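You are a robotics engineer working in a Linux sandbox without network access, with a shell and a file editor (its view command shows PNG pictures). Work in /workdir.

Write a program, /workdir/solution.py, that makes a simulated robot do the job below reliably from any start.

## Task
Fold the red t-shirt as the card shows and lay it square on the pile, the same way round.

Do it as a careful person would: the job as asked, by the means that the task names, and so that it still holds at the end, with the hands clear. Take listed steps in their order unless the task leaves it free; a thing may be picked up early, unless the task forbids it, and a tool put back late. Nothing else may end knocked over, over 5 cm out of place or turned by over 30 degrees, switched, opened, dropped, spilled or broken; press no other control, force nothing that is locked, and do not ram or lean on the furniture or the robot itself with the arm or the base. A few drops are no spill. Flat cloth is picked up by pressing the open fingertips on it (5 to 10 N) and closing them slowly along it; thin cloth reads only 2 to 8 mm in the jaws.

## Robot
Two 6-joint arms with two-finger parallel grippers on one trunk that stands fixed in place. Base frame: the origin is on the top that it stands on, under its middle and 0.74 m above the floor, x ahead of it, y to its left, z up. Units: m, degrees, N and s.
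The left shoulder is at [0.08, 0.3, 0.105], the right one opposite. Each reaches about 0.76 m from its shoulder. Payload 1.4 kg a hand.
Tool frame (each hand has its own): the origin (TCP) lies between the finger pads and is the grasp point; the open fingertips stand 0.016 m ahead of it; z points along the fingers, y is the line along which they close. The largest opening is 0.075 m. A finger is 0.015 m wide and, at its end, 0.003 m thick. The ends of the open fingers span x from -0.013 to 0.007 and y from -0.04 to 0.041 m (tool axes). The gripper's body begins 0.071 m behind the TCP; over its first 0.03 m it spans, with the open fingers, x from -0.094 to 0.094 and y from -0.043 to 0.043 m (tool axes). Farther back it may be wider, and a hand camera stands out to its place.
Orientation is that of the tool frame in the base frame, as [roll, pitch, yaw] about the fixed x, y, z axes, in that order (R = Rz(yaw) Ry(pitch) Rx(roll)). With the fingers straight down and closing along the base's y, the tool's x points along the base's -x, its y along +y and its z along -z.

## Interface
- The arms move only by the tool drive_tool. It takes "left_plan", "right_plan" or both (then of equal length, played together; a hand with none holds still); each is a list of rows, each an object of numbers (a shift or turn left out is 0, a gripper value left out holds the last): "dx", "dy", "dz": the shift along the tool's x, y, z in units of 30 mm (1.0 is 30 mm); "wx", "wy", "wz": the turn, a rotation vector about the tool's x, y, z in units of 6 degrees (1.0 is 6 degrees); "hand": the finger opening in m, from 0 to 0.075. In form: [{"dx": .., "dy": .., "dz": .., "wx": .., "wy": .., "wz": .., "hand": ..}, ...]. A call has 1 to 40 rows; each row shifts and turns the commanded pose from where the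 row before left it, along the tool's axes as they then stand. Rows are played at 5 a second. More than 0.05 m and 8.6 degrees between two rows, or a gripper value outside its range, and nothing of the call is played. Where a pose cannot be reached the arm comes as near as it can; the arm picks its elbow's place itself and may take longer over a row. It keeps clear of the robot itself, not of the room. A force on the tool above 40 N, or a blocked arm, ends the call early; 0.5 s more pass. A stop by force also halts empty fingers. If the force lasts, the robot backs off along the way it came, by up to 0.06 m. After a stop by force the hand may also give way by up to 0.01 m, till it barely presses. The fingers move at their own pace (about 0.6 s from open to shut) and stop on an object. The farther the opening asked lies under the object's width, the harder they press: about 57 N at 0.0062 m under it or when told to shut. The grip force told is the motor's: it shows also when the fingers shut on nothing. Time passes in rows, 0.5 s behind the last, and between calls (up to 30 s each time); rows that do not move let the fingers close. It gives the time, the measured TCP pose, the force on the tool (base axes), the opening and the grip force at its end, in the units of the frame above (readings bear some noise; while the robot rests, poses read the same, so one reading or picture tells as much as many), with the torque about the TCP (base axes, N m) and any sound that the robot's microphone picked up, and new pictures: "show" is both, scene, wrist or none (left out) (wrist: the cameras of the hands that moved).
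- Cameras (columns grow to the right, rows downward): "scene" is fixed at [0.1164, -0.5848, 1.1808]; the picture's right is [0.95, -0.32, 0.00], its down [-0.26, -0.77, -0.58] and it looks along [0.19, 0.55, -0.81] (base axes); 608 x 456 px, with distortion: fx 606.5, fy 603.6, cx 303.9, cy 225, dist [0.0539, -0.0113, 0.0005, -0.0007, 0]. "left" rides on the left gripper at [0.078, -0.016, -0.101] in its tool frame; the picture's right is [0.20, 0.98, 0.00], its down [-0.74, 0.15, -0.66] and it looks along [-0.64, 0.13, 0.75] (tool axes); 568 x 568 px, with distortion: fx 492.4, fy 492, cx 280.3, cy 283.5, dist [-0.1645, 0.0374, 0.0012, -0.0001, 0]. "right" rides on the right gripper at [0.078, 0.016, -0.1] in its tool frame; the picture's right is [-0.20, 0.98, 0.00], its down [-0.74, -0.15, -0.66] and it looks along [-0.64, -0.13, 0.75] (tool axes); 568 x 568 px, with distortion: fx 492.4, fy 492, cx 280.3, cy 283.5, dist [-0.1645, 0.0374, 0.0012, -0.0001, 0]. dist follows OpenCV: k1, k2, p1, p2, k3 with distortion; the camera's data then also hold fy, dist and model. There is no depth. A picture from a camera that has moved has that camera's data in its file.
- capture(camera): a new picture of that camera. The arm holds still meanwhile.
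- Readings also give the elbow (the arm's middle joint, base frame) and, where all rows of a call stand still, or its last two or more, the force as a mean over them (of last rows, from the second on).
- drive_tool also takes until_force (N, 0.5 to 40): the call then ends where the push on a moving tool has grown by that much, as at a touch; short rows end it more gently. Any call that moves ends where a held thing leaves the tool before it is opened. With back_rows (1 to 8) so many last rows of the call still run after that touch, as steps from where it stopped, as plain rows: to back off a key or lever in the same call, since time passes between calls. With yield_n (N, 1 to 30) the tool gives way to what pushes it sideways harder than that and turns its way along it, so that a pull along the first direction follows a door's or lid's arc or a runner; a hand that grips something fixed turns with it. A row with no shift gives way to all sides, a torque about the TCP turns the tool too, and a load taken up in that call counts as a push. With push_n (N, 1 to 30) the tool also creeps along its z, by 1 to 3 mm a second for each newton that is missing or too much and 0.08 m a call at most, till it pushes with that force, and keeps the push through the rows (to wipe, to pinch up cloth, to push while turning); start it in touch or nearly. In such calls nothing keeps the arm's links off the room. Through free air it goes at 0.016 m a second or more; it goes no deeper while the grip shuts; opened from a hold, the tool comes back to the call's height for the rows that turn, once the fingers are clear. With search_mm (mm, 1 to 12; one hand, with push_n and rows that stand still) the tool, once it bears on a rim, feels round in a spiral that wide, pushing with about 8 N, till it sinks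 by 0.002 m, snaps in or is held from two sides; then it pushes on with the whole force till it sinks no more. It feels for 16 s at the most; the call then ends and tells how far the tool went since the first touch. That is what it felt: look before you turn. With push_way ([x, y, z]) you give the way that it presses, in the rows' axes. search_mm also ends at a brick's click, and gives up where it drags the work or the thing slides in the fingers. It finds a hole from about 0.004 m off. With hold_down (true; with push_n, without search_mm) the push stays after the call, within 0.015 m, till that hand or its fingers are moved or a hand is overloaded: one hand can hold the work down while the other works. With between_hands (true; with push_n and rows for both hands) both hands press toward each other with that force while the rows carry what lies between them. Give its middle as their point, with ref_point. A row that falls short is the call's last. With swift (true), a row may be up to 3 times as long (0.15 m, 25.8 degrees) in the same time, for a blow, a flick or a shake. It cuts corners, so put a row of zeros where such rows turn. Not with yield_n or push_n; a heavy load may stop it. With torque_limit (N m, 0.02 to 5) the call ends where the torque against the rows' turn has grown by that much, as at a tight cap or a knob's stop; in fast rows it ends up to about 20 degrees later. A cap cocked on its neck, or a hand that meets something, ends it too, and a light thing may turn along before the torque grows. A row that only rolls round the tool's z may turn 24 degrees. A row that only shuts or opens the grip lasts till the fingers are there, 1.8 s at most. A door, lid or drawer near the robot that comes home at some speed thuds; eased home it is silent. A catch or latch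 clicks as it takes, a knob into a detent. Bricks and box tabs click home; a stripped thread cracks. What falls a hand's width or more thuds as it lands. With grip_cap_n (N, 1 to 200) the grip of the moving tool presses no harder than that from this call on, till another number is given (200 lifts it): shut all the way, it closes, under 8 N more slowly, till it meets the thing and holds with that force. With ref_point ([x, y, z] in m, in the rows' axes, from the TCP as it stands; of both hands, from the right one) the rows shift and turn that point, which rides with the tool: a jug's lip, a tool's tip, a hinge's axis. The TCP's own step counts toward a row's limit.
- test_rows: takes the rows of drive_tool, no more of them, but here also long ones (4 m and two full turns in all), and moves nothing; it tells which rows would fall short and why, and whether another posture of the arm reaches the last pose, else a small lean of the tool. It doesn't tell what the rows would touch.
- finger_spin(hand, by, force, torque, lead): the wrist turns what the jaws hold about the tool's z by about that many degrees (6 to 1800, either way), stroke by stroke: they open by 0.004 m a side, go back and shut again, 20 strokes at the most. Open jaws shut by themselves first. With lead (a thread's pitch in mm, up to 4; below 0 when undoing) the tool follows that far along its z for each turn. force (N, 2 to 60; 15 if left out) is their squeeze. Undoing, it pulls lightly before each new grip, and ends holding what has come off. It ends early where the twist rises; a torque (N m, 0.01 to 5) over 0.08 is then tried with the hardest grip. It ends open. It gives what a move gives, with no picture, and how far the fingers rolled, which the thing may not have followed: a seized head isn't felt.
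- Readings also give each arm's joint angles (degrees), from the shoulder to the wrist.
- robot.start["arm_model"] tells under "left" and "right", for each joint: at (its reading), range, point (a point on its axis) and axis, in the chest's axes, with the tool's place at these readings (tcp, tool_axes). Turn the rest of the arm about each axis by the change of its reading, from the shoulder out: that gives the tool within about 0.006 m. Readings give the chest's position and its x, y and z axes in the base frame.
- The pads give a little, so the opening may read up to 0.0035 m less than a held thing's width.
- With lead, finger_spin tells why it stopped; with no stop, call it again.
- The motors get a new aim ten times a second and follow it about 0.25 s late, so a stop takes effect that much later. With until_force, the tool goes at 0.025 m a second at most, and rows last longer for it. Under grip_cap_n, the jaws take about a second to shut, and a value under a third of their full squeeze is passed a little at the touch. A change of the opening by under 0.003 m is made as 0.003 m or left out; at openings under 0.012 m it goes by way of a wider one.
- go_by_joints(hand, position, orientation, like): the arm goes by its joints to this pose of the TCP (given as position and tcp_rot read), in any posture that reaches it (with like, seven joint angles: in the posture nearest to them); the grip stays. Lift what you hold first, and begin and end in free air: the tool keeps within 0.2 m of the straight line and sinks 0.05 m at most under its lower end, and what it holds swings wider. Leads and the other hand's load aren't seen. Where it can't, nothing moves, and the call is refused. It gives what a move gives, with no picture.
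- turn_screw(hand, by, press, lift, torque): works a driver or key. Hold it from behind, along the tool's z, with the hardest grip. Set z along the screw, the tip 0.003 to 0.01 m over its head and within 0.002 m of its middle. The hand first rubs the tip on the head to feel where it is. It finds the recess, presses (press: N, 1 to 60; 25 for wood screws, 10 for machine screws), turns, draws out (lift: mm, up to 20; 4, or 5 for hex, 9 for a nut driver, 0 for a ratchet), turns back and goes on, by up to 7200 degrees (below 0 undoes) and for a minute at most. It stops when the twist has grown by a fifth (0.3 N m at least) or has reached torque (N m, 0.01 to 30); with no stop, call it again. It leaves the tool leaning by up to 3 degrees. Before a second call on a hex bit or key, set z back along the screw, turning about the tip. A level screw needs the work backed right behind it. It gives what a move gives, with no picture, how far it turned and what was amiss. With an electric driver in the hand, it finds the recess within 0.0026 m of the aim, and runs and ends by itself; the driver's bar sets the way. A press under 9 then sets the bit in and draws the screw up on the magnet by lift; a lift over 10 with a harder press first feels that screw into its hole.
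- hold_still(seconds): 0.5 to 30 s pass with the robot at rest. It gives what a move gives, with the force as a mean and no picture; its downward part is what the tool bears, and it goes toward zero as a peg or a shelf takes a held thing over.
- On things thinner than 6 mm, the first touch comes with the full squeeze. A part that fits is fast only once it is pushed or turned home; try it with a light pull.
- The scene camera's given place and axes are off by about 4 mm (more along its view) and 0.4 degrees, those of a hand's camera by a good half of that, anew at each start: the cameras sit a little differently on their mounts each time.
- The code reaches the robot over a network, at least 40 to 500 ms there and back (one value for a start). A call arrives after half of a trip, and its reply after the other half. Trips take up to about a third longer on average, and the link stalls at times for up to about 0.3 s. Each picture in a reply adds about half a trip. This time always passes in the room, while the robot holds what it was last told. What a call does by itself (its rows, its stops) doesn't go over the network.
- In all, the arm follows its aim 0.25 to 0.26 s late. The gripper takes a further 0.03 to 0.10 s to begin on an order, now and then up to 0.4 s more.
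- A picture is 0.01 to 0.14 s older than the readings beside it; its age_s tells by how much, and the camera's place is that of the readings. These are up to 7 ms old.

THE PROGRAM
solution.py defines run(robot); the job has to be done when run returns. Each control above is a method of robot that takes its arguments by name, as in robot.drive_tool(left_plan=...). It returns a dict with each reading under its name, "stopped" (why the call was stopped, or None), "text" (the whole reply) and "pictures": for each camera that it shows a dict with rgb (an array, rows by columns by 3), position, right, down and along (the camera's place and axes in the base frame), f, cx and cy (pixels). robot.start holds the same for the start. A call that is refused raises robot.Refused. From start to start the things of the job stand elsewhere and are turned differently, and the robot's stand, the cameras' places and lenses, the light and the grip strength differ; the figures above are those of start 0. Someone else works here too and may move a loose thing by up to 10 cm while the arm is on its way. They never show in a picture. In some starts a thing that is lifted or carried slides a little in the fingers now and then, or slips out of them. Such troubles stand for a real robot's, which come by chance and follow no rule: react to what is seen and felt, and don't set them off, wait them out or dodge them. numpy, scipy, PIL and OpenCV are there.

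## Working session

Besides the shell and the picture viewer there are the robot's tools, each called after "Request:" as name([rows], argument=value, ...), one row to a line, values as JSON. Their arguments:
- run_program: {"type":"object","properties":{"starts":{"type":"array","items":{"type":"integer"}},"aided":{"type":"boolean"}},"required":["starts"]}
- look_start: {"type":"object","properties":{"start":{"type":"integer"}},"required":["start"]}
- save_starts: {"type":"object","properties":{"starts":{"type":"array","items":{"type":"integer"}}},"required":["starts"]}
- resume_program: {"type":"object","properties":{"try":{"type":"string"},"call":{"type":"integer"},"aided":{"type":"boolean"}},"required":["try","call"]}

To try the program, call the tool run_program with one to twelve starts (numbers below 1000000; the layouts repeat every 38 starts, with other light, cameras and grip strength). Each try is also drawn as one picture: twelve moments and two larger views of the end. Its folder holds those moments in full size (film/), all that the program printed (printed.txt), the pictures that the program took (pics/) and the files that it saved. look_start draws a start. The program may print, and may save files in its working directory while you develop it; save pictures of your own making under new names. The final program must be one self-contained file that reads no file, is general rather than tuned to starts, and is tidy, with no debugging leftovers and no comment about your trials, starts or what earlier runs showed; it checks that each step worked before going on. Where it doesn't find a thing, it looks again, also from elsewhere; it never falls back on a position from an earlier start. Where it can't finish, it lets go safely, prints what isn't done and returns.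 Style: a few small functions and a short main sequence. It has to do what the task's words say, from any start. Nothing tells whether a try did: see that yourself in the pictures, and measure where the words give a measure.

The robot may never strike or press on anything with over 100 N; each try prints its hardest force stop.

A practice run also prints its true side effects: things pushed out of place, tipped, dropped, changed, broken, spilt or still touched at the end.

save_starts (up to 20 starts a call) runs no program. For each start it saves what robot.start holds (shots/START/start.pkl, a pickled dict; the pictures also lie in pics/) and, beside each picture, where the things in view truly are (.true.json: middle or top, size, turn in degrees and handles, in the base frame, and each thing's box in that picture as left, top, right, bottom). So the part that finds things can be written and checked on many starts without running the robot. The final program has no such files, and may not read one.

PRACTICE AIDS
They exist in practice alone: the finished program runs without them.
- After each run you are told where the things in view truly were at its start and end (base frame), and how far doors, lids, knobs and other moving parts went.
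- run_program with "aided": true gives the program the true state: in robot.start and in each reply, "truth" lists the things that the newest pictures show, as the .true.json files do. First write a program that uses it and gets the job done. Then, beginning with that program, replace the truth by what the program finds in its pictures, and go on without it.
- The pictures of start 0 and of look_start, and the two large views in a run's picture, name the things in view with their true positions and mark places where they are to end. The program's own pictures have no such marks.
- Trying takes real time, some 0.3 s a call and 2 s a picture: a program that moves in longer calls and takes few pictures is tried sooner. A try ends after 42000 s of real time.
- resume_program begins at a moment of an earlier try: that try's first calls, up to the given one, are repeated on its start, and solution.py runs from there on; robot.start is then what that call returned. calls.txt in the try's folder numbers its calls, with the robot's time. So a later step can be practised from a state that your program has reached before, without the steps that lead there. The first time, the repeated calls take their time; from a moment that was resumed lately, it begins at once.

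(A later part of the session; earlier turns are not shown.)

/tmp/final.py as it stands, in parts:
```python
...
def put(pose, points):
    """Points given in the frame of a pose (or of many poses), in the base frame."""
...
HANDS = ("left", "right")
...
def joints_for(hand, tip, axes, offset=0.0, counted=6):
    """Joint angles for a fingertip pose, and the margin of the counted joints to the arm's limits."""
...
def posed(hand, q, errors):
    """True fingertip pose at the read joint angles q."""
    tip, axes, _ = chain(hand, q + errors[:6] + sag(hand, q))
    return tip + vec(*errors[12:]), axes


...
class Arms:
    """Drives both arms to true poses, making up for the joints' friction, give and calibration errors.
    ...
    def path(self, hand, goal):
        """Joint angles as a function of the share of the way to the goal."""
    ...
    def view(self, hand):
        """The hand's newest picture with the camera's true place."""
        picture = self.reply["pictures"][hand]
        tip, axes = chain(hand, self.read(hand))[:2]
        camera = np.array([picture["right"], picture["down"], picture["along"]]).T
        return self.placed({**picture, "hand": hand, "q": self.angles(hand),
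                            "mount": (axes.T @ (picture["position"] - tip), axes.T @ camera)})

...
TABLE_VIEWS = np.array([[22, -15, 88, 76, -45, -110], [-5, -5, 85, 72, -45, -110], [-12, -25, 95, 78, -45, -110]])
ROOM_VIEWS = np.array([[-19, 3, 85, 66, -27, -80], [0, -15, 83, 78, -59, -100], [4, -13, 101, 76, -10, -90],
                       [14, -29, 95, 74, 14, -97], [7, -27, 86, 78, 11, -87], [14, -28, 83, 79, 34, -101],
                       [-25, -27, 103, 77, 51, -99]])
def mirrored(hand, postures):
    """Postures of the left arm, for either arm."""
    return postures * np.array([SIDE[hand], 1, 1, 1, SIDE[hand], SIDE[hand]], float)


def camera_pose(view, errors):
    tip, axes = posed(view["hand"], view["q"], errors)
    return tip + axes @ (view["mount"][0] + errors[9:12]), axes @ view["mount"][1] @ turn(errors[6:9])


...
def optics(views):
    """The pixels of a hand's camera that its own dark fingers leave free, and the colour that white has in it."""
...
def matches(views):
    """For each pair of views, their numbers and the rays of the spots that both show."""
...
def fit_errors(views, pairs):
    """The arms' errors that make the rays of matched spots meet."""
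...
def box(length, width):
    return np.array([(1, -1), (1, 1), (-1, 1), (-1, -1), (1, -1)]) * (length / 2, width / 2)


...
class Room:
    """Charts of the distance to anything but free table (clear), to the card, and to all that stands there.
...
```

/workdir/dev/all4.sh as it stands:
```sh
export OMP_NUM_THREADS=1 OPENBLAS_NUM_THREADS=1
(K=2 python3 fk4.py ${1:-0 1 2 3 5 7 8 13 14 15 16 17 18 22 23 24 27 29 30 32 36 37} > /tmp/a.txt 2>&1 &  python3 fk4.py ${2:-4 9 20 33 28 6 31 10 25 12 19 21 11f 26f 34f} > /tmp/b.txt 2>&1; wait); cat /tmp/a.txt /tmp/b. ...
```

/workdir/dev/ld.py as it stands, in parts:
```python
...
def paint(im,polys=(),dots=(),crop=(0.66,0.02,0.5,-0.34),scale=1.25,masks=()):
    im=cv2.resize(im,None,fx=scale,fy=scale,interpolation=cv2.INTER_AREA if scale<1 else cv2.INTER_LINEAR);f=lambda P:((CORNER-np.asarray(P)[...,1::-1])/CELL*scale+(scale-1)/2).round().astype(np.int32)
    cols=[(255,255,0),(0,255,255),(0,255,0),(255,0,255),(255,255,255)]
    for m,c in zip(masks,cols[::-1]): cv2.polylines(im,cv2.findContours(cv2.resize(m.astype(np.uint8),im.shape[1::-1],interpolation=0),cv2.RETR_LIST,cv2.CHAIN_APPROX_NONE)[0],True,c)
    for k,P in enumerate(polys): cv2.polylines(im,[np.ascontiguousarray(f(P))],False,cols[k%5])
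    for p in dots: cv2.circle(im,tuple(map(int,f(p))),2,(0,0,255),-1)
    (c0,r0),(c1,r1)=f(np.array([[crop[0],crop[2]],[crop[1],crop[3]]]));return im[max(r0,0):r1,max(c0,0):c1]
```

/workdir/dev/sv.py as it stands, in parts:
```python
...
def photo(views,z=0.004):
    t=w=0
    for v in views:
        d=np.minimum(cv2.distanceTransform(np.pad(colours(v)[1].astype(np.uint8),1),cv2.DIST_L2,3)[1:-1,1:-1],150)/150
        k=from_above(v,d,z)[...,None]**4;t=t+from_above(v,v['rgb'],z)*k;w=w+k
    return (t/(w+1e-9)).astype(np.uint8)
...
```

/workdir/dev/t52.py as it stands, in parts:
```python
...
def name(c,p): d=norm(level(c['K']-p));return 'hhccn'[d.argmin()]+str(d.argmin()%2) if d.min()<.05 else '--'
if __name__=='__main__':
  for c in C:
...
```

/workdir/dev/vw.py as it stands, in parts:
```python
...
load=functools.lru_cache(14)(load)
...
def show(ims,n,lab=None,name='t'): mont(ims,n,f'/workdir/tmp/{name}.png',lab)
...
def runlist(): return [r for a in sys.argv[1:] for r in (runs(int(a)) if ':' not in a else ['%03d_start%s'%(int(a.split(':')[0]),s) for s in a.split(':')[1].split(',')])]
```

```bash
cd /workdir/dev; grep -l "row 1 steps" ../runs/04*_start*/notes.txt; grep -B6 "row 1 steps" ../runs/047_start267/notes.txt | cut -c1-330 | head -30; diff old1/parts_047/a_base.py parts/a_base.py
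```

```text
../runs/040_start233/notes.txt
../runs/047_start267/notes.txt
../runs/047_start271/notes.txt
#277 tighten<hang_and_lay<lay_by_corners t=639 real=12 rows=1 l[565, 184, 411] e[-4, -12, -9] F[-7, -3, -6] o0.0024 r[368, -285, 414] e[1, 10, -6] F[1, 4, 1] o0.0031
    tighten<hang_and_lay 0.509
#278 carry<hang_and_lay<lay_by_corners t=640 real=11 rows=1 l[563, 179, 408] e[-2, -6, -12] F[-1, -2, -1] o0.0024 r[375, -278, 409] e[4, 6, -11] F[0, 0, 2] o0.0031
#279 carry<hang_and_lay<lay_by_corners t=641 real=16 rows=4 l[562, 177, 338] e[-3, -8, -7] F[-1, 0, -2] o0.0024 r[372, -278, 342] e[1, 5, -3] F[2, 3, 4] o0.0031
#280 carry<hang_and_lay<lay_by_corners t=647 real=55 rows=24S l[237, 313, 30] e[14, -13, 3] F[-2, -1, 0] o0.0024 r[55, -139, 37] e[26, 3, 10] F[1, 4, 1] o0.0029 right hand out of reach, approached as far as the arm can: row 22 (row 22: the arm would meet the robot's body; short by 0.008 m and 6.0 degrees)
#281 carry<hang_and_lay<lay_by_corners t=648 real=18 rows=2S l[228, 317, 25] e[5, -9, -2] F[-4, -1, 0] o0.0024 r[55, -139, 37] e[26, 3, 10] F[2, 4, 0] o0.0029 right hand out of reach, approached as far as the arm can: row 1 (row 1: the arm would meet the robot's body; short by 0.022 m and 16.0 degrees)
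=== FAILED row 1 steps farther than a row can; nothing moved
--
#420 carry<hang_and_lay<lay_by_corners t=953 real=18 rows=4 l[578, 158, 344] e[-1, -9, -1] F[3, -2, 2] o0.0036 r[387, -290, 343] e[0, 6, -2] F[2, 2, 2] o0.0036
#421 carry<hang_and_lay<lay_by_corners t=959 real=69 rows=25S l[252, 296, 31] e[15, -13, 4] F[-2, 2, -1] o0.0036 r[66, -154, 37] e[21, 1, 10] F[1, 3, 0] o0.0034 right hand out of reach, approached as far as the arm can: row 23 (row 23: the arm would meet the robot's body; short by 0.006 m and 5.0 degrees)
#422 carry<hang_and_lay<lay_by_corners t=960 real=17 rows=2S l[244, 299, 27] e[7, -10, 0] F[-2, 0, -1] o0.0036 r[66, -154, 37] e[21, 1, 10] F[0, 2, 0] o0.0034 right hand out of reach, approached as far as the arm can: row 1 (row 1: the arm would meet the robot's body; short by 0.018 m and 14.0 degrees)
#423 carry<hang_and_lay<lay_by_corners t=961 real=18 rows=1S l[237, 301, 22] e[-1, -8, -5] F[-1, 1, -1] o0.0036 r[66, -154, 37] e[21, 1, 10] F[0, 4, 0] o0.0034 right hand out of reach, approached as far as the arm can: row 1 (row 1: the arm would meet the robot's body; short by 0.029 m and 24.0 degrees)
#424 let_go<hang_and_lay<lay_by_corners t=962 real=23 rows=6S l[239, 305, 24] e[19, -11, -101] F[-2, 1, 0] o0.0197 r[66, -156, 37] e[38, -8, -87] F[1, 2, 0] o0.0204 right hand out of reach, approached as far as the arm can: row 1 (row 1: the arm would meet the robot's body; short by 0.029 m and 24.0 degrees)
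#425 let_go<hang_and_lay<lay_by_corners t=963 real=11 rows=5S l[233, 309, 34] e[12, -7, -91] F[-1, 0, -1] o0.0197 r[66, -156, 37] e[38, -8, -87] F[1, 2, 0] o0.0204 right hand out of reach, approached as far as the arm can: row 1 (row 1: the arm would meet the robot's body; short by 0.033 m and 25.0 degrees)
=== FAILED row 1 steps farther than a row can; nothing moved
17c17,18
< ATTEMPTS = 7
---
> # For each attempt, by how much the shirt's size and edges may differ from the pile's. The last is the task's limit.
> TOLERANCES = np.linspace(0.02, 0.025, 7)
```

```bash
cd /workdir/dev; diff old1/parts_047/h_job.py old1/parts_048/h_job.py | cut -c1-160 | head -50; diff old1/parts_047/e_plan.py old1/parts_048/e_plan.py | cut -c1-160 | head -20; timeout 400 bash all4.sh "1 5" "12 19"
```

```text
52c52
<         with may_miss(arms):
---
>         with may_miss(arms, Failed):
163,165c163,164
< def pat_smooth(arms, room, near):
<     """Pats the shirt on the pile down where it stands up; returns its pose."""
<     shirt, pose, _ = find_stack(arms, room, near)
---
> def pat_smooth(arms, room, shirt, pose, allowed):
>     """Pats the shirt down where it stands higher above the pile than allowed; returns whether it did anywhere."""
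169,171c168,170
<     for _ in range(4):
<         if heights.max() < 0.031:
<             break
---
>     for pats in range(5):
>         if heights.max() < allowed:
>             return pats > 0
179c178,185
<     return pose
---
>     return True
> 
> 
> def smooth_and_check(arms, room, pose):
>     for allowed in (0.031, 0.035, None):
>         shirt = Shape(overhead_views(arms, room, pose, STACK_TOP), is_red, STACK_TOP, doubt=9)
>         if not (allowed and pat_smooth(arms, room, shirt, pose, allowed)):
>             return check_neat(shirt, pose)
193,194c199,200
<     pose = pat_smooth(arms, room, room.pile)
<     check_edges(arms, room, pose)
---
>     pose = find_stack(arms, room, room.pile)[1]
>     smooth_and_check(arms, room, pose)
203c209
<     pat_smooth(arms, room, pose)
---
>     pat_smooth(arms, room, *find_stack(arms, room, pose)[:2], 0.033)
43c43
<             + excess(0.16 - off_line(np.zeros(2), foot, flat), 0.03))
---
>             + excess(0.16 - off_line(np.zeros(2), foot, flat), 0.03) + excess(0.1 - flat[..., 0], 0.02))
96,98c96,98
< def smoothest(axes, cost, roll):
<     """Indices of the spin and of the leans that make the cheapest smooth path."""
<     fingers, total, back = axes[..., 2], cost[:, 0], []
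---
> def smoothest(axes, cost, roll, line):
>     """Indices of the spin and of the leans that make the cheapest smooth path, which turns little against line."""
>     fingers, held, total, back = axes[..., 2], line[:, None, None] @ axes, cost[:, 0], []
102c102,103
<         ways = total[:, None] + (120 if k == 1 else 20) * bend ** 1.5 + 100 * flips
---
>         wringing = norm(held[:, k] - np.swapaxes(held[:, k - 1], 1, 2)) if line.any() else 0
>         ways = total[:, None] + (120 if k == 1 else 20) * bend ** 1.5 + 100 * flips + wringing
120c121
< def plan(room, hands, tips, yaw, lean=0.45, slack=15, spins=None):
---

 1 18T0.06,0 34 13 L0.41 9 8 1 12 0 1T0.24,30 139F p 0 p 0 end 9 3 
 5 0T0.04,0 13 10 L0.37 8 10 1 37 0 0T0.24,40 158F p 0 p 0 p 0 end 7 10 
 12 4T0.12,0 22 11 L0.41 5 5 2 17 0 0T0.12,9 103F p 0 p 0 p 0 end 7 0 
 19 8T0.06,0 21 10 L0.41 18 18 2 27 0 0T0.19,9 99F p 0 p 0 p 0 end 14 0 
```

```bash
cd /workdir/dev; cat parts/*.py > ../solution.py; cp -r parts old1/parts_050; tail -12 ../solution.py
```

```text
        return False


def run(robot):
    arms = Arms(robot)
    if any(succeeds(fold_and_stack, arms, tolerance) for tolerance in TOLERANCES):
        print("The shirt is folded and lies on the pile.")
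        return
    print("Not done: the shirt does not lie neatly folded on the pile.")
    room = arms.room
    if room and room.home is not None and not any(succeeds(job, arms, room) for job in (push_home, put_pile_back)):
        print("Not done: the pile is not back in its place.")
```

Request:
run_program(starts=[302,303,304,305,306,307,308,309,310,311,312,313])

```text
start 302: the program ran to its end; ended at 819 s after 376 calls; force stops 0; side effects: none; picture: runs/050_start302/film.png
truly, at the start (base frame, m): red t-shirt middle [0.306, 0.067, 0.028], its own corners (two of the hem, then the upper outer ends) [[0.335, 0.008, 0.002], [0.38, 0.088, 0.002], [0.379, 0.129, 0.001], [0.275, -0.021, 0.001]], the middle of its top edge [0.253, 0.155, 0.002], 20% lying open; folded blue t-shirt middle [0.508, 0.351, 0.031], turned 54.0 degrees; folded yellow t-shirt middle [0.499, 0.36, 0.01], turned 51.0 degrees; folding card middle [0.339, 0.639, 0.133], turned 54.0 degrees
truly, at the end (base frame, m): red t-shirt middle [0.538, 0.333, 0.056], its own corners (two of the hem, then the upper outer ends) [[0.486, 0.347, 0.044], [0.529, 0.418, 0.052], [0.452, 0.325, 0.055], [0.54, 0.344, 0.048]], the middle of its top edge [0.423, 0.41, 0.043], 27% lying open; folded blue t-shirt middle [0.514, 0.352, 0.031], turned 56.0 degrees; folded yellow t-shirt middle [0.496, 0.351, 0.01], turned 56.0 degrees; folding card middle [0.339, 0.639, 0.133], turned 54.0 degrees
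The shirt is folded and lies on the pile.

start 303: the program ran to its end; ended at 796 s after 365 calls; force stops 0; side effects: none; picture: runs/050_start303/film.png
truly, at the start (base frame, m): red t-shirt middle [0.282, 0.188, 0.028], its own corners (two of the hem, then the upper outer ends) [[0.291, 0.123, 0.002], [0.36, 0.184, 0.002], [0.372, 0.222, 0.001], [0.224, 0.115, 0.001]], the middle of its top edge [0.262, 0.288, 0.002], 20% lying open; folded blue t-shirt middle [0.588, 0.329, 0.031], turned 63.0 degrees; folded yellow t-shirt middle [0.579, 0.339, 0.01], turned 60.0 degrees; folding card middle [0.362, 0.585, 0.133], turned 33.0 degrees
truly, at the end (base frame, m): red t-shirt middle [0.607, 0.328, 0.056], its own corners (two of the hem, then the upper outer ends) [[0.506, 0.338, 0.045], [0.572, 0.398, 0.045], [0.551, 0.314, 0.065], [0.596, 0.39, 0.056]], the middle of its top edge [0.498, 0.384, 0.043], 26% lying open; folding card middle [0.362, 0.585, 0.133], turned 33.0 degrees; folded yellow t-shirt middle [0.565, 0.335, 0.01], turned 60.0 degrees; folded blue t-shirt middle [0.584, 0.342, 0.031], turned 60.0 degrees
The shirt is folded and lies on the pile.

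start 304: the program ran to its end; ended at 813 s after 381 calls; force stops 0; side effects: none; picture: runs/050_start304/film.png
truly, at the start (base frame, m): red t-shirt middle [0.271, 0.147, 0.028], its own corners (two of the hem, then the upper outer ends) [[0.318, 0.102, 0.002], [0.333, 0.192, 0.002], [0.318, 0.231, 0.001], [0.272, 0.053, 0.001]], the middle of its top edge [0.191, 0.211, 0.002], 20% lying open; folded blue t-shirt middle [0.485, 0.324, 0.031], turned 52.0 degrees; folded yellow t-shirt middle [0.477, 0.335, 0.01], turned 49.0 degrees; folding card middle [0.271, 0.591, 0.133], turned 34.0 degrees
truly, at the end (base frame, m): red t-shirt middle [0.497, 0.31, 0.054], its own corners (two of the hem, then the upper outer ends) [[0.399, 0.327, 0.046], [0.482, 0.399, 0.043], [0.419, 0.305, 0.064], [0.509, 0.348, 0.058]], the middle of its top edge [0.389, 0.381, 0.032], 28% lying open; folding card middle [0.271, 0.591, 0.133], turned 34.0 degrees; folded blue t-shirt middle [0.502, 0.319, 0.031], turned 49.0 degrees; folded yellow t-shirt middle [0.485, 0.321, 0.01], turned 49.0 degrees
The shirt is folded and lies on the pile.

start 305: the program ran to its end; ended at 6584 s after 2578 calls; force stops 0; side effects: none; picture: runs/050_start305/film.png
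truly, at the start (base frame, m): red t-shirt middle [0.234, 0.1, 0.028], its own corners (two of the hem, then the upper outer ends) [[0.249, 0.036, 0.002], [0.312, 0.102, 0.002], [0.321, 0.142, 0.001], [0.183, 0.022, 0.001]], the middle of its top edge [0.205, 0.197, 0.002], 20% lying open; folded blue t-shirt middle [0.556, 0.303, 0.031], turned 26.0 degrees; folded yellow t-shirt middle [0.557, 0.314, 0.01], turned 23.0 degrees; folding card middle [0.32, 0.577, 0.133], turned 63.0 degrees
truly, at the end (base frame, m): red t-shirt middle [0.3, 0.085, 0.027], its own corners (two of the hem, then the upper outer ends) [[0.241, 0.021, 0.002], [0.313, 0.103, 0.001], [0.26, 0.091, 0.022], [0.317, 0.106, 0.001]], the middle of its top edge [0.251, 0.166, 0.015], 19% lying open; folding card middle [0.32, 0.577, 0.133], turned 63.0 degrees; folded yellow t-shirt middle [0.554, 0.298, 0.01], turned 36.0 degrees; folded blue t-shirt middle [0.566, 0.291, 0.031], turned 34.0 degrees
Letting go: the shirt on the pile is not neat
Letting go: the shirt does not lie square on the pile
Looking again: the shirt seems to have been moved
Letting go: the shirt would not lie flat
Looking again: the cloth slipped out of the fingers
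Letting go: the first side is not folded in straight
Looking again: the fingers shut on no cloth
Letting go: the shirt does not lie square on the pile
Letting go: the shirt does not lie square on the pile
Looking again: the fingers shut on no cloth
Looking again: the fingers shut on no cloth
Letting go: the folded shirt is not square or not of the pile's size
Not done: the shirt does not lie neatly folded on the pile.
Letting go: the folded shirt is not square or not of the pile's size

start 306: the program ran to its end; ended at 1808 s after 779 calls; force stops 0; side effects: none; picture: runs/050_start306/film.png
truly, at the start (base frame, m): red t-shirt middle [0.321, 0.199, 0.028], its own corners (two of the hem, then the upper outer ends) [[0.36, 0.146, 0.002], [0.39, 0.233, 0.002], [0.382, 0.273, 0.001], [0.306, 0.106, 0.001]], the middle of its top edge [0.254, 0.276, 0.002], 20% lying open; folded blue t-shirt middle [0.6, 0.401, 0.031], turned 15.0 degrees; folded yellow t-shirt middle [0.603, 0.409, 0.01], turned 13.0 degrees; folding card middle [0.292, 0.614, 0.133], turned 45.0 degrees
truly, at the end (base frame, m): red t-shirt middle [0.607, 0.394, 0.055], its own corners (two of the hem, then the upper outer ends) [[0.519, 0.436, 0.05], [0.628, 0.471, 0.045], [0.528, 0.415, 0.062], [0.563, 0.429, 0.053]], the middle of its top edge [0.551, 0.512, 0.043], 28% lying open; folding card middle [0.292, 0.614, 0.133], turned 45.0 degrees; folded yellow t-shirt middle [0.586, 0.418, 0.01], turned 23.0 degrees; folded blue t-shirt middle [0.6, 0.414, 0.031], turned 22.0 degrees
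Letting go: the first side is not folded in straight
Letting go: the first side would not fold in evenly
The shirt is folded and lies on the pile.

start 307: the program ran to its end; ended at 797 s after 361 calls; force stops 0; side effects: none; picture: runs/050_start307/film.png
truly, at the start (base frame, m): red t-shirt middle [0.344, 0.15, 0.028], its own corners (two of the hem, then the upper outer ends) [[0.389, 0.102, 0.002], [0.409, 0.192, 0.002], [0.397, 0.231, 0.001], [0.34, 0.057, 0.001]], the middle of its top edge [0.269, 0.219, 0.002], 21% lying open; folded blue t-shirt middle [0.57, 0.436, 0.031], turned 29.0 degrees; folded yellow t-shirt middle [0.573, 0.448, 0.01], turned 26.0 degrees; folding card middle [0.28, 0.578, 0.133], turned 37.0 degrees
truly, at the end (base frame, m): red t-shirt middle [0.595, 0.409, 0.055], its own corners (two of the hem, then the upper outer ends) [[0.496, 0.443, 0.057], [0.566, 0.508, 0.043], [0.53, 0.401, 0.061], [0.627, 0.428, 0.05]], the middle of its top edge [0.508, 0.49, 0.043], 25% lying open; folding card middle [0.28, 0.578, 0.133], turned 37.0 degrees; folded yellow t-shirt middle [0.58, 0.431, 0.01], turned 40.0 degrees; folded blue t-shirt middle [0.591, 0.423, 0.031], turned 41.0 degrees
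The shirt is folded and lies on the pile.

start 308: the program ran to its end; ended at 5903 s after 2533 calls; force stops 0; side effects: none; picture: runs/050_start308/film.png
truly, at the start (base frame, m): red t-shirt middle [0.333, 0.266, 0.028], its own corners (two of the hem, then the upper outer ends) [[0.343, 0.202, 0.002], [0.41, 0.264, 0.002], [0.422, 0.304, 0.001], [0.277, 0.192, 0.001]], the middle of its top edge [0.309, 0.366, 0.002], 20% lying open; folded blue t-shirt middle [0.547, 0.376, 0.031], turned 79.0 degrees; folded yellow t-shirt middle [0.542, 0.387, 0.01], turned 76.0 degrees; folding card middle [0.296, 0.616, 0.133], turned 51.0 degrees
truly, at the end (base frame, m): red t-shirt middle [0.238, 0.11, 0.006], its own corners (two of the hem, then the upper outer ends) [[0.093, -0.129, 0.015], [0.318, 0.055, 0.014], [0.284, 0.35, 0.025], [0.372, -0.056, 0.001]], the middle of its top edge [0.373, 0.204, 0.002], 60% lying open; folding card middle [0.295, 0.619, 0.133], turned 50.0 degrees; folded blue t-shirt middle [0.562, 0.365, 0.031], turned 76.0 degrees; folded yellow t-shirt middle [0.547, 0.382, 0.01], turned 78.0 degrees
Looking again: the fingers shut on no cloth
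Letting go: the shirt does not lie square on the pile
Looking again: the shirt seems to have been moved
Looking again: the fingers shut on no cloth
Looking again: the shirt's edge is not where it should be
Letting go: the shirt would not lie flat
Letting go: the shirt would not lie flat
Letting go: the shirt would not lie flat
Letting go: the shirt would not lie flat
Looking again: the fingers shut on no cloth
Looking again: the fingers shut on no cloth
Looking again: the fingers shut on no cloth
Looking again: the hands cannot make the next move
Looking again: the fingers shut on no cloth
Looking again: the fingers shut on no cloth
Letting go: the shirt would not lie flat
Looking again: the fingers shut on no cloth
Looking again: the fingers shut on no cloth
Looking again: the fingers shut on no cloth
Looking again: the fingers shut on no cloth
Letting go: the shirt would not lie flat
Not done: the shirt does not lie neatly folded on the pile.
Letting go: the folded shirt is not square or not of the pile's size

start 309: the program ran to its end; ended at 791 s after 377 calls; force stops 0; side effects: none; picture: runs/050_start309/film.png
truly, at the start (base frame, m): red t-shirt middle [0.248, 0.111, 0.028], its own corners (two of the hem, then the upper outer ends) [[0.281, 0.054, 0.002], [0.321, 0.137, 0.002], [0.318, 0.177, 0.001], [0.222, 0.021, 0.001]], the middle of its top edge [0.191, 0.196, 0.002], 20% lying open; folded blue t-shirt middle [0.465, 0.383, 0.031], turned 36.0 degrees; folded yellow t-shirt middle [0.469, 0.4, 0.01], turned 33.0 degrees; folding card middle [0.281, 0.651, 0.133], turned 37.0 degrees
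truly, at the end (base frame, m): red t-shirt middle [0.495, 0.365, 0.055], its own corners (two of the hem, then the upper outer ends) [[0.401, 0.386, 0.046], [0.481, 0.472, 0.045], [0.414, 0.337, 0.061], [0.51, 0.373, 0.048]], the middle of its top edge [0.402, 0.447, 0.044], 27% lying open; folded blue t-shirt middle [0.495, 0.376, 0.031], turned 48.0 degrees; folded yellow t-shirt middle [0.479, 0.378, 0.01], turned 47.0 degrees; folding card middle [0.281, 0.651, 0.133], turned 37.0 degrees
The shirt is folded and lies on the pile.

start 310: the program ran to its end; ended at 898 s after 425 calls; force stops 0; side effects: none; picture: runs/050_start310/film.png
truly, at the start (base frame, m): red t-shirt middle [0.206, 0.139, 0.028], its own corners (two of the hem, then the upper outer ends) [[0.246, 0.087, 0.002], [0.274, 0.175, 0.002], [0.265, 0.215, 0.001], [0.193, 0.046, 0.001]], the middle of its top edge [0.137, 0.214, 0.002], 21% lying open; folded blue t-shirt middle [0.472, 0.217, 0.031], turned 26.0 degrees; folded yellow t-shirt middle [0.474, 0.228, 0.01], turned 23.0 degrees; folding card middle [0.322, 0.592, 0.133], turned 30.0 degrees
truly, at the end (base frame, m): red t-shirt middle [0.482, 0.202, 0.057], its own corners (two of the hem, then the upper outer ends) [[0.403, 0.228, 0.044], [0.514, 0.297, 0.045], [0.407, 0.25, 0.053], [0.493, 0.216, 0.061]], the middle of its top edge [0.43, 0.321, 0.04], 27% lying open; folded blue t-shirt middle [0.481, 0.209, 0.031], turned 29.0 degrees; folding card middle [0.322, 0.592, 0.133], turned 30.0 degrees; folded yellow t-shirt middle [0.474, 0.219, 0.01], turned 29.0 degrees
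The shirt is folded and lies on the pile.

start 311: the program ran to its end; ended at 1785 s after 768 calls; force stops 0; side effects: none; picture: runs/050_start311/film.png
truly, at the start (base frame, m): red t-shirt middle [0.363, 0.13, 0.028], its own corners (two of the hem, then the upper outer ends) [[0.384, 0.068, 0.002], [0.44, 0.14, 0.002], [0.446, 0.181, 0.001], [0.319, 0.048, 0.001]], the middle of its top edge [0.325, 0.225, 0.002], 21% lying open; folded blue t-shirt middle [0.622, 0.33, 0.031], turned 41.0 degrees; folded yellow t-shirt middle [0.624, 0.346, 0.01], turned 39.0 degrees; folding card middle [0.316, 0.602, 0.133], turned 64.0 degrees
truly, at the end (base frame, m): red t-shirt middle [0.627, 0.312, 0.056], its own corners (two of the hem, then the upper outer ends) [[0.548, 0.338, 0.043], [0.615, 0.385, 0.043], [0.55, 0.31, 0.067], [0.63, 0.352, 0.052]], the middle of its top edge [0.538, 0.395, 0.044], 26% lying open; folding card middle [0.316, 0.602, 0.133], turned 64.0 degrees; folded yellow t-shirt middle [0.605, 0.344, 0.01], turned 40.0 degrees; folded blue t-shirt middle [0.615, 0.336, 0.031], turned 40.0 degrees
Letting go: the shirt on the pile is not neat
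The shirt is folded and lies on the pile.

start 312: the program ran to its end; ended at 2863 s after 1170 calls; force stops 0; side effects: none; picture: runs/050_start312/film.png
truly, at the start (base frame, m): red t-shirt middle [0.317, 0.092, 0.028], its own corners (two of the hem, then the upper outer ends) [[0.343, 0.032, 0.002], [0.392, 0.109, 0.002], [0.394, 0.15, 0.001], [0.281, 0.005, 0.001]], the middle of its top edge [0.27, 0.182, 0.002], 20% lying open; folded blue t-shirt middle [0.561, 0.281, 0.031], turned 43.0 degrees; folded yellow t-shirt middle [0.561, 0.295, 0.01], turned 41.0 degrees; folding card middle [0.338, 0.591, 0.133], turned 46.0 degrees
truly, at the end (base frame, m): red t-shirt middle [0.574, 0.263, 0.054], its own corners (two of the hem, then the upper outer ends) [[0.5, 0.314, 0.044], [0.599, 0.339, 0.043], [0.488, 0.286, 0.061], [0.564, 0.291, 0.047]], the middle of its top edge [0.496, 0.363, 0.035], 28% lying open; folding card middle [0.338, 0.591, 0.133], turned 46.0 degrees; folded blue t-shirt middle [0.575, 0.272, 0.031], turned 34.0 degrees; folded yellow t-shirt middle [0.569, 0.283, 0.01], turned 35.0 degrees
Letting go: the shirt on the pile is not neat
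Looking again: the fingers shut on no cloth
Letting go: the shirt on the pile is not neat
The shirt is folded and lies on the pile.

start 313: the program ran to its end; ended at 993 s after 408 calls; force stops 0; side effects: none; picture: runs/050_start313/film.png
truly, at the start (base frame, m): red t-shirt middle [0.313, 0.262, 0.028], its own corners (two of the hem, then the upper outer ends) [[0.347, 0.206, 0.002], [0.385, 0.289, 0.002], [0.381, 0.33, 0.001], [0.29, 0.171, 0.001]], the middle of its top edge [0.253, 0.345, 0.002], 20% lying open; folded blue t-shirt middle [0.63, 0.43, 0.031], turned 38.0 degrees; folded yellow t-shirt middle [0.634, 0.447, 0.01], turned 36.0 degrees; folding card middle [0.322, 0.608, 0.133], turned 40.0 degrees
truly, at the end (base frame, m): red t-shirt middle [0.644, 0.41, 0.057], its own corners (two of the hem, then the upper outer ends) [[0.553, 0.475, 0.05], [0.675, 0.494, 0.049], [0.567, 0.421, 0.061], [0.66, 0.428, 0.05]], the middle of its top edge [0.563, 0.504, 0.043], 25% lying open; folding card middle [0.322, 0.608, 0.133], turned 40.0 degrees
Looking again: the shirt seems to have been moved
The shirt is folded and lies on the pile.
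```

```bash
cd /workdir/runs; for s in $(seq 302 313); do echo $s $(ls 050_start$s/pics/*.png | wc -l) $(date -r 050_start$s/printed.txt +%H:%M) $(date -r 050_start$s/film.png +%H:%M); done; ls 050_start308/pics | sed -n '1,16p'; ls 050_start308/film
```

```text
302 180 13:47 00:00
303 183 13:29 00:00
304 188 13:44 00:00
305 1263 21:39 00:00
306 388 15:24 00:00
307 176 13:48 00:00
308 1183 21:12 00:00
309 184 13:41 00:00
310 207 14:08 00:00
311 372 15:31 00:00
312 564 16:48 00:00
313 199 13:58 00:00
000_left.json
000_left.png
000_right.json
000_right.png
000_scene.json
000_scene.png
002_left.json
002_left.png
003_left.json
003_left.png
005_left.json
005_left.png
006_left.json
006_left.png
007_left.json
007_left.png
00_0s.png
01_92s.png
02_266s.png
03_520s.png
04_1010s.png
05_1378s.png
06_2101s.png
07_2864s.png
08_3524s.png
09_4112s.png
10_5065s.png
11_5903s.png
```

View /workdir/runs/050_start308/film.png

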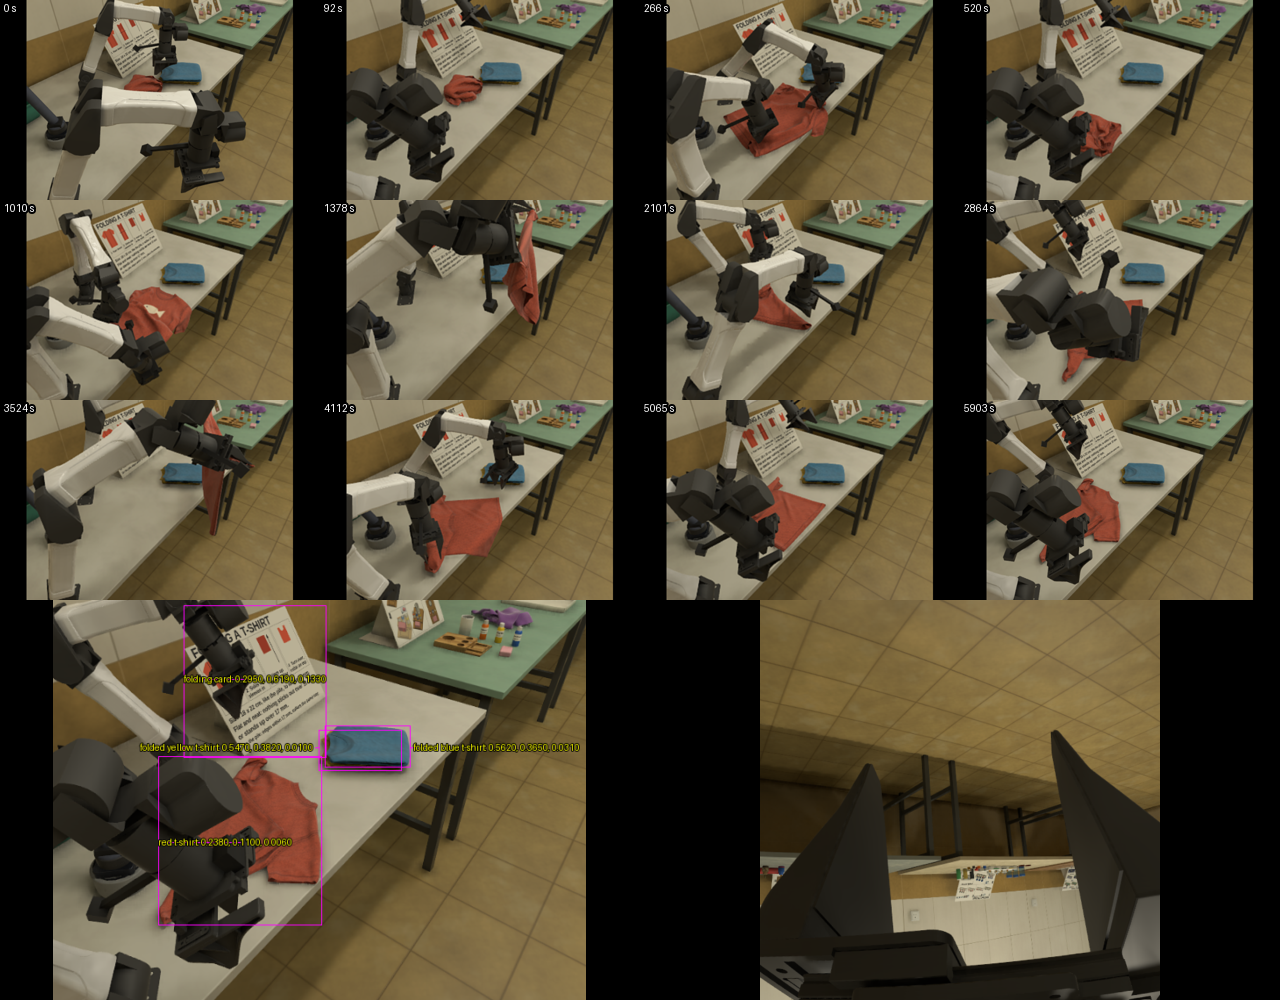

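Request:
save_starts(starts=[302,303,304,305,306,307,308,309,310,311,312,313])

```text
shots/302: start.pkl, pics/000_scene.true.json, pics/000_right.true.json, pics/000_left.true.json
shots/303: start.pkl, pics/000_scene.true.json, pics/000_right.true.json, pics/000_left.true.json
shots/304: start.pkl, pics/000_scene.true.json, pics/000_right.true.json, pics/000_left.true.json
shots/305: start.pkl, pics/000_scene.true.json, pics/000_right.true.json, pics/000_left.true.json
shots/306: start.pkl, pics/000_scene.true.json, pics/000_right.true.json, pics/000_left.true.json
shots/307: start.pkl, pics/000_scene.true.json, pics/000_right.true.json, pics/000_left.true.json
shots/308: start.pkl, pics/000_scene.true.json, pics/000_right.true.json, pics/000_left.true.json
shots/309: start.pkl, pics/000_scene.true.json, pics/000_right.true.json, pics/000_left.true.json
shots/310: start.pkl, pics/000_scene.true.json, pics/000_right.true.json, pics/000_left.true.json
shots/311: start.pkl, pics/000_scene.true.json, pics/000_right.true.json, pics/000_left.true.json
shots/312: start.pkl, pics/000_scene.true.json, pics/000_right.true.json, pics/000_left.true.json
shots/313: start.pkl, pics/000_scene.true.json, pics/000_right.true.json, pics/000_left.true.json
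```

```bash
cd /workdir/dev; sed -n 20,60p ld.py; cat util.py | head -30; ls ../runs/050_start308/pics | grep png | sed -n '1,60p' | tr '\n' ' '; ls ../runs/050_start308/pics | grep png | sort -n | tail -3
```

```text
    return (t/(w+1e-9)).astype(np.uint8)
def paint(im,polys=(),dots=(),crop=(0.66,0.02,0.5,-0.34),scale=1.25,masks=()):
    im=cv2.resize(im,None,fx=scale,fy=scale,interpolation=cv2.INTER_AREA if scale<1 else cv2.INTER_LINEAR);f=lambda P:((CORNER-np.asarray(P)[...,1::-1])/CELL*scale+(scale-1)/2).round().astype(np.int32)
    cols=[(255,255,0),(0,255,255),(0,255,0),(255,0,255),(255,255,255)]
    for m,c in zip(masks,cols[::-1]): cv2.polylines(im,cv2.findContours(cv2.resize(m.astype(np.uint8),im.shape[1::-1],interpolation=0),cv2.RETR_LIST,cv2.CHAIN_APPROX_NONE)[0],True,c)
    for k,P in enumerate(polys): cv2.polylines(im,[np.ascontiguousarray(f(P))],False,cols[k%5])
    for p in dots: cv2.circle(im,tuple(map(int,f(p))),2,(0,0,255),-1)
    (c0,r0),(c1,r1)=f(np.array([[crop[0],crop[2]],[crop[1],crop[3]]]));return im[max(r0,0):r1,max(c0,0):c1]
import numpy as np, cv2, pickle, json
from PIL import Image
def project(cam,P):
    P=np.asarray(P,float)-np.asarray(cam['position'])
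    x=P@np.asarray(cam['right']);y=P@np.asarray(cam['down']);z=P@np.asarray(cam['along'])
    zz=np.maximum(z,1e-3);x=x/zz;y=y/zz
    k1,k2,p1,p2,k3=cam['dist'];r2=x*x+y*y
    g=1+k1*r2+k2*r2*r2+k3*r2**3
    u=cam['cx']+cam['f']*(x*g+2*p1*x*y+p2*(r2+2*x*x));v=cam['cy']+cam['fy']*(y*g+p1*(r2+2*y*y)+2*p2*x*y)
    bad=(z<1e-3)|(r2>1.2)
    return np.stack([np.where(bad,-1e4,u),np.where(bad,-1e4,v)],-1)
def top(cam,xr=(-0.3,0.9),yr=(-0.8,0.9),res=0.003,z=0,grid=0.1):
    xs=np.arange(xr[1],xr[0],-res);ys=np.arange(yr[1],yr[0],-res)
    X,Y=np.meshgrid(xs,ys,indexing='ij')
    uv=project(cam,np.stack([X,Y,np.full_like(X,z)],-1)).astype(np.float32)
    im=cv2.remap(cam['rgb'],uv[...,0],uv[...,1],cv2.INTER_LINEAR)
    if grid:
      for x in np.arange(-1,1,grid):
        for y in np.arange(-1,1,grid):
            cv2.circle(im,(int(round((yr[1]-y)/res)),int(round((xr[1]-x)/res))),3 if abs(x)+abs(y)<1e-6 else 1,(0,255,255),-1)
    return im
def loadpic(p):
    c=json.load(open(p.replace('.png','.json')));c['rgb']=np.array(Image.open(p).convert('RGB'));return c
def mont(ims,n,path,labels=None):
    h=max(i.shape[0] for i in ims);w=max(i.shape[1] for i in ims)
    M=np.zeros((h*((len(ims)+n-1)//n),w*n,3),np.uint8)
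    for k,i in enumerate(ims):
        if i.ndim==2:i=np.dstack([i]*3)
        i=np.ascontiguousarray(i).copy()
        if labels is not None: cv2.putText(i,str(labels[k]),(4,16),0,0.55,(255,255,0),2)
000_left.png 000_right.png 000_scene.png 002_left.png 003_left.png 005_left.png 006_left.png 007_left.png 008_left.png 010_left.png 011_left.png 012_left.png 013_left.png 016_right.png 017_right.png 019_right.png 020_right.png 021_right.png 022_right.png 024_right.png 025_right.png 026_right.png 027_right.png 030_left.png 031_left.png 033_left.png 034_left.png 035_left.png 036_left.png 038_left.png 040_right.png 042_right.png 043_right.png 044_right.png 045_right.png 047_right.png 048_right.png 051_left.png 053_left.png 054_left.png 057_left.png 058_left.png 059_left.png 062_left.png 064_left.png 065_left.png 067_right.png 069_right.png 070_right.png 072_left.png 072_right.png 098_left.png 099_left.png 1007_left.png 1008_left.png 1009_left.png 100_left.png 1011_right.png 1012_right.png 1013_right.png 2615_left.png
2616_left.png
2617_left.png
```

```bash
cd /workdir/dev; cat > fin.py <<'E'
# rebuild views of a final-build run from its pics
from vw import *
import json,os
def index(r):
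    c=f'/workdir/tmp/ix_{r}.pkl'
    if os.path.exists(c): return pickle.load(open(c,'rb'))
    st=pickle.load(open(f'/workdir/shots/{r.split("start")[1]}/start.pkl','rb'));A=Arms(type('R',(),dict(start=st)));M={h:A.view(h)['mount'] for h in HANDS};V=[]
    for f in sorted(glob.glob(f'/workdir/runs/{r}/pics/*.json'),key=lambda f:(int(f.split('/')[-1].split('_')[0]),f)):
        n,h=f.split('/')[-1][:-5].split('_')
        if int(n)==0 or h not in HANDS: continue
        v=json.load(open(f));ax=np.array([v['right'],v['down'],v['along']]).T@M[h][1].T;q=joints_for(h,v['position']-ax@M[h][0],ax)[0]
        d=np.abs(mirrored(h,np.r_[TABLE_VIEWS,ROOM_VIEWS])-q).max(1);V.append({**v,'hand':h,'q':q,'mount':M[h],'n':int(n),'file':f[:-4]+'png','k':int(d.argmin()) if d.min()<4 else -1})
    ev=[];i=0;ks=[v['k'] for v in V]
    while i<len(V):
        if ks[i:i+20]==list(range(10))*2: kind,m='cal',34
        elif ks[i:i+6]==[0,1,2]*2: kind,m='survey',6
        elif i+1<len(V) and V[i]['n']==V[i+1]['n']: kind,m='grip',2
        else: kind,m='one',1
        if kind=='one' and ev and ev[-1][0]=='one' and V[i]['n']-ev[-1][1][-1]['n']<4: ev[-1][1].append(V[i])
        else: ev.append((kind,V[i:i+m]))
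        i+=m
    X=dict(ev=ev,cal={});pickle.dump(X,open(c,'wb'));return X
def rgb(v): return {**v,'rgb':np.ascontiguousarray(cv2.imread(v['file'])[...,::-1])}
def calib(r,k=0):
    c=f'/workdir/tmp/cal_{r}_{k}.pkl'
    if os.path.exists(c): return pickle.load(open(c,'rb'))
    V=[rgb(v) for v in [e[1] for e in index(r)['ev'] if e[0]=='cal'][k]];O={h:optics([v for v in V if v['hand']==h]) for h in HANDS};V=[{**v,**O[v['hand']]} for v in V];P=matches(V);E=fit_errors(V,P)
    C=dict(optics=O,errors=E);old=None
    if k: old=Room.__new__(Room);old.__dict__.update(calib(r,k-1)['room'])
    C['room']=Room([placed(C,v) for v in V],P,old).__dict__;pickle.dump(C,open(c,'wb'));return C
def placed(C,v):
    v=v if 'rgb' in v else rgb(v);e,a=camera_pose(v,C['errors'][v['hand']]);return {**v,'eye':e,'axes':a,**C['optics'][v['hand']]}
def roomof(C): r=Room.__new__(Room);r.__dict__.update(C['room']);return r
if __name__=='__main__':
    for r in runlist():
        print(r,' '.join('\nCAL' if k=='cal' else k[0]+(str(len(v)) if k=='one' else str(v[0]['n']) if k=='survey' else '') for k,v in index(r)['ev']).replace(' g','g'));calib(r)
E
cat > u1.py <<'E'
# surveys of a final run: u1.py 50:308 from to
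from fin import *
a,b=map(int,sys.argv[2:4]);sys.argv=sys.argv[:2];r=runlist()[0];C=calib(r);ims=[];lab=[];ev=index(r)['ev']
for i,(k,V) in enumerate(ev):
    if k!='survey' or not a<=V[0]['n']<=b: continue
    G=next((e for e in ev[i+1:i+4] if e[0]!='one'),('',));P=[posed(v['hand'],v['q'],C['errors'][v['hand']])[0] for v in G[1]] if G[0]=='grip' else []
    ims.append(paint(photo([placed(C,v) for v in V]),[put(np.r_[g[:2],0],box(.014,.014)) for g in P],crop=(.6,-.02,.46,-.3),scale=.66));lab.append(V[0]['n'])
show(ims,7,lab,os.environ.get('O','t'))
E
export OMP_NUM_THREADS=1 OPENBLAS_NUM_THREADS=1; (python fin.py 50:305 > /tmp/a.txt 2>&1 & python fin.py 50:308; wait); cat /tmp/a.txt; python u1.py 50:308 0 1450
```

```text
050_start308 
CAL o6 s62g s98 o1g s126g s149g s172g s188g s214g o8 o7 o14 o3g o3 o5 o5 
CAL o7 o3 s415g s426g s454g s476g s496g s509g s531g s553g s575 o1g s598 s608g s632g s655g s679g o6 
CAL o6 s762g s784 o1g s806g s827g s847g s869 o1g s892 o1g s914g s934 o1g s959 o1g s983 o1g s1007 o1g s1030 o1g s1053g o6 
CAL o6 s1134g s1156g s1176g s1197g s1219g s1240g s1260g s1281 o1g s1306g s1326 o1g s1352 o1g s1374 o1g s1398 o1g s1422g o3 
CAL o26 s1520g s1540 o1g s1566g s1585 o1g s1610 o1g o7g s1658 o1g s1681 o1g o7g o7g s1753 o1g o7g o6g o7g o53g o7g o6g o6g o6g o7g o7g o7g o7 o8g o6g o6g o6g o6g o52g s2255g s2276g s2298 o1g s2320g s2345g s2366 o1g s2390 o1g s2416 o1g s2442 o1g s2468 o1g s2495 o2 s2511g s2538 o1g o3 
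CAL
050_start305 
CAL o7 o3 s85g s120g s143g s166 o1g s191 o1g s210 o1g o7 o7 o17g o12 o1 o1 o1 o1 o8 o5 o4 
CAL o8 o3 s445g s468g s491g s512g s533 o1g s555 o1g s573g o7 o7 o17g o13 o1 o1 o1 o9 o8 o5 o3 
CAL o28 o3 s829g s840g s861g s882g s902g s924g s944g s965 o1g s991g s1014g s1037g s1060g s1085g s1108g o6 
CAL o6 s1190g s1206 o1g s1231g s1252g s1272g s1292g s1312g s1332 o47 o3 s1417g s1441 o1g s1464g s1477g s1498 o1g s1525 o1g s1547g o6g s1587 o1g s1604 o1g o7 o8 o19g o3 o5 o47 o3 s1793g s1820g s1842g s1866g s1886g o6g s1926g o6g o6g o6g o8 o7 o19g o12 o1 o1 o1 o1 o9 o8 o4 o45 o9g o6g o6g o6g o6g o6g o6g o6g o6g o7g o6g o6g o8 o7 o17g o13 o1 o1 o1 o1 o13 o3 o4 o3 o4 o27 o3
```

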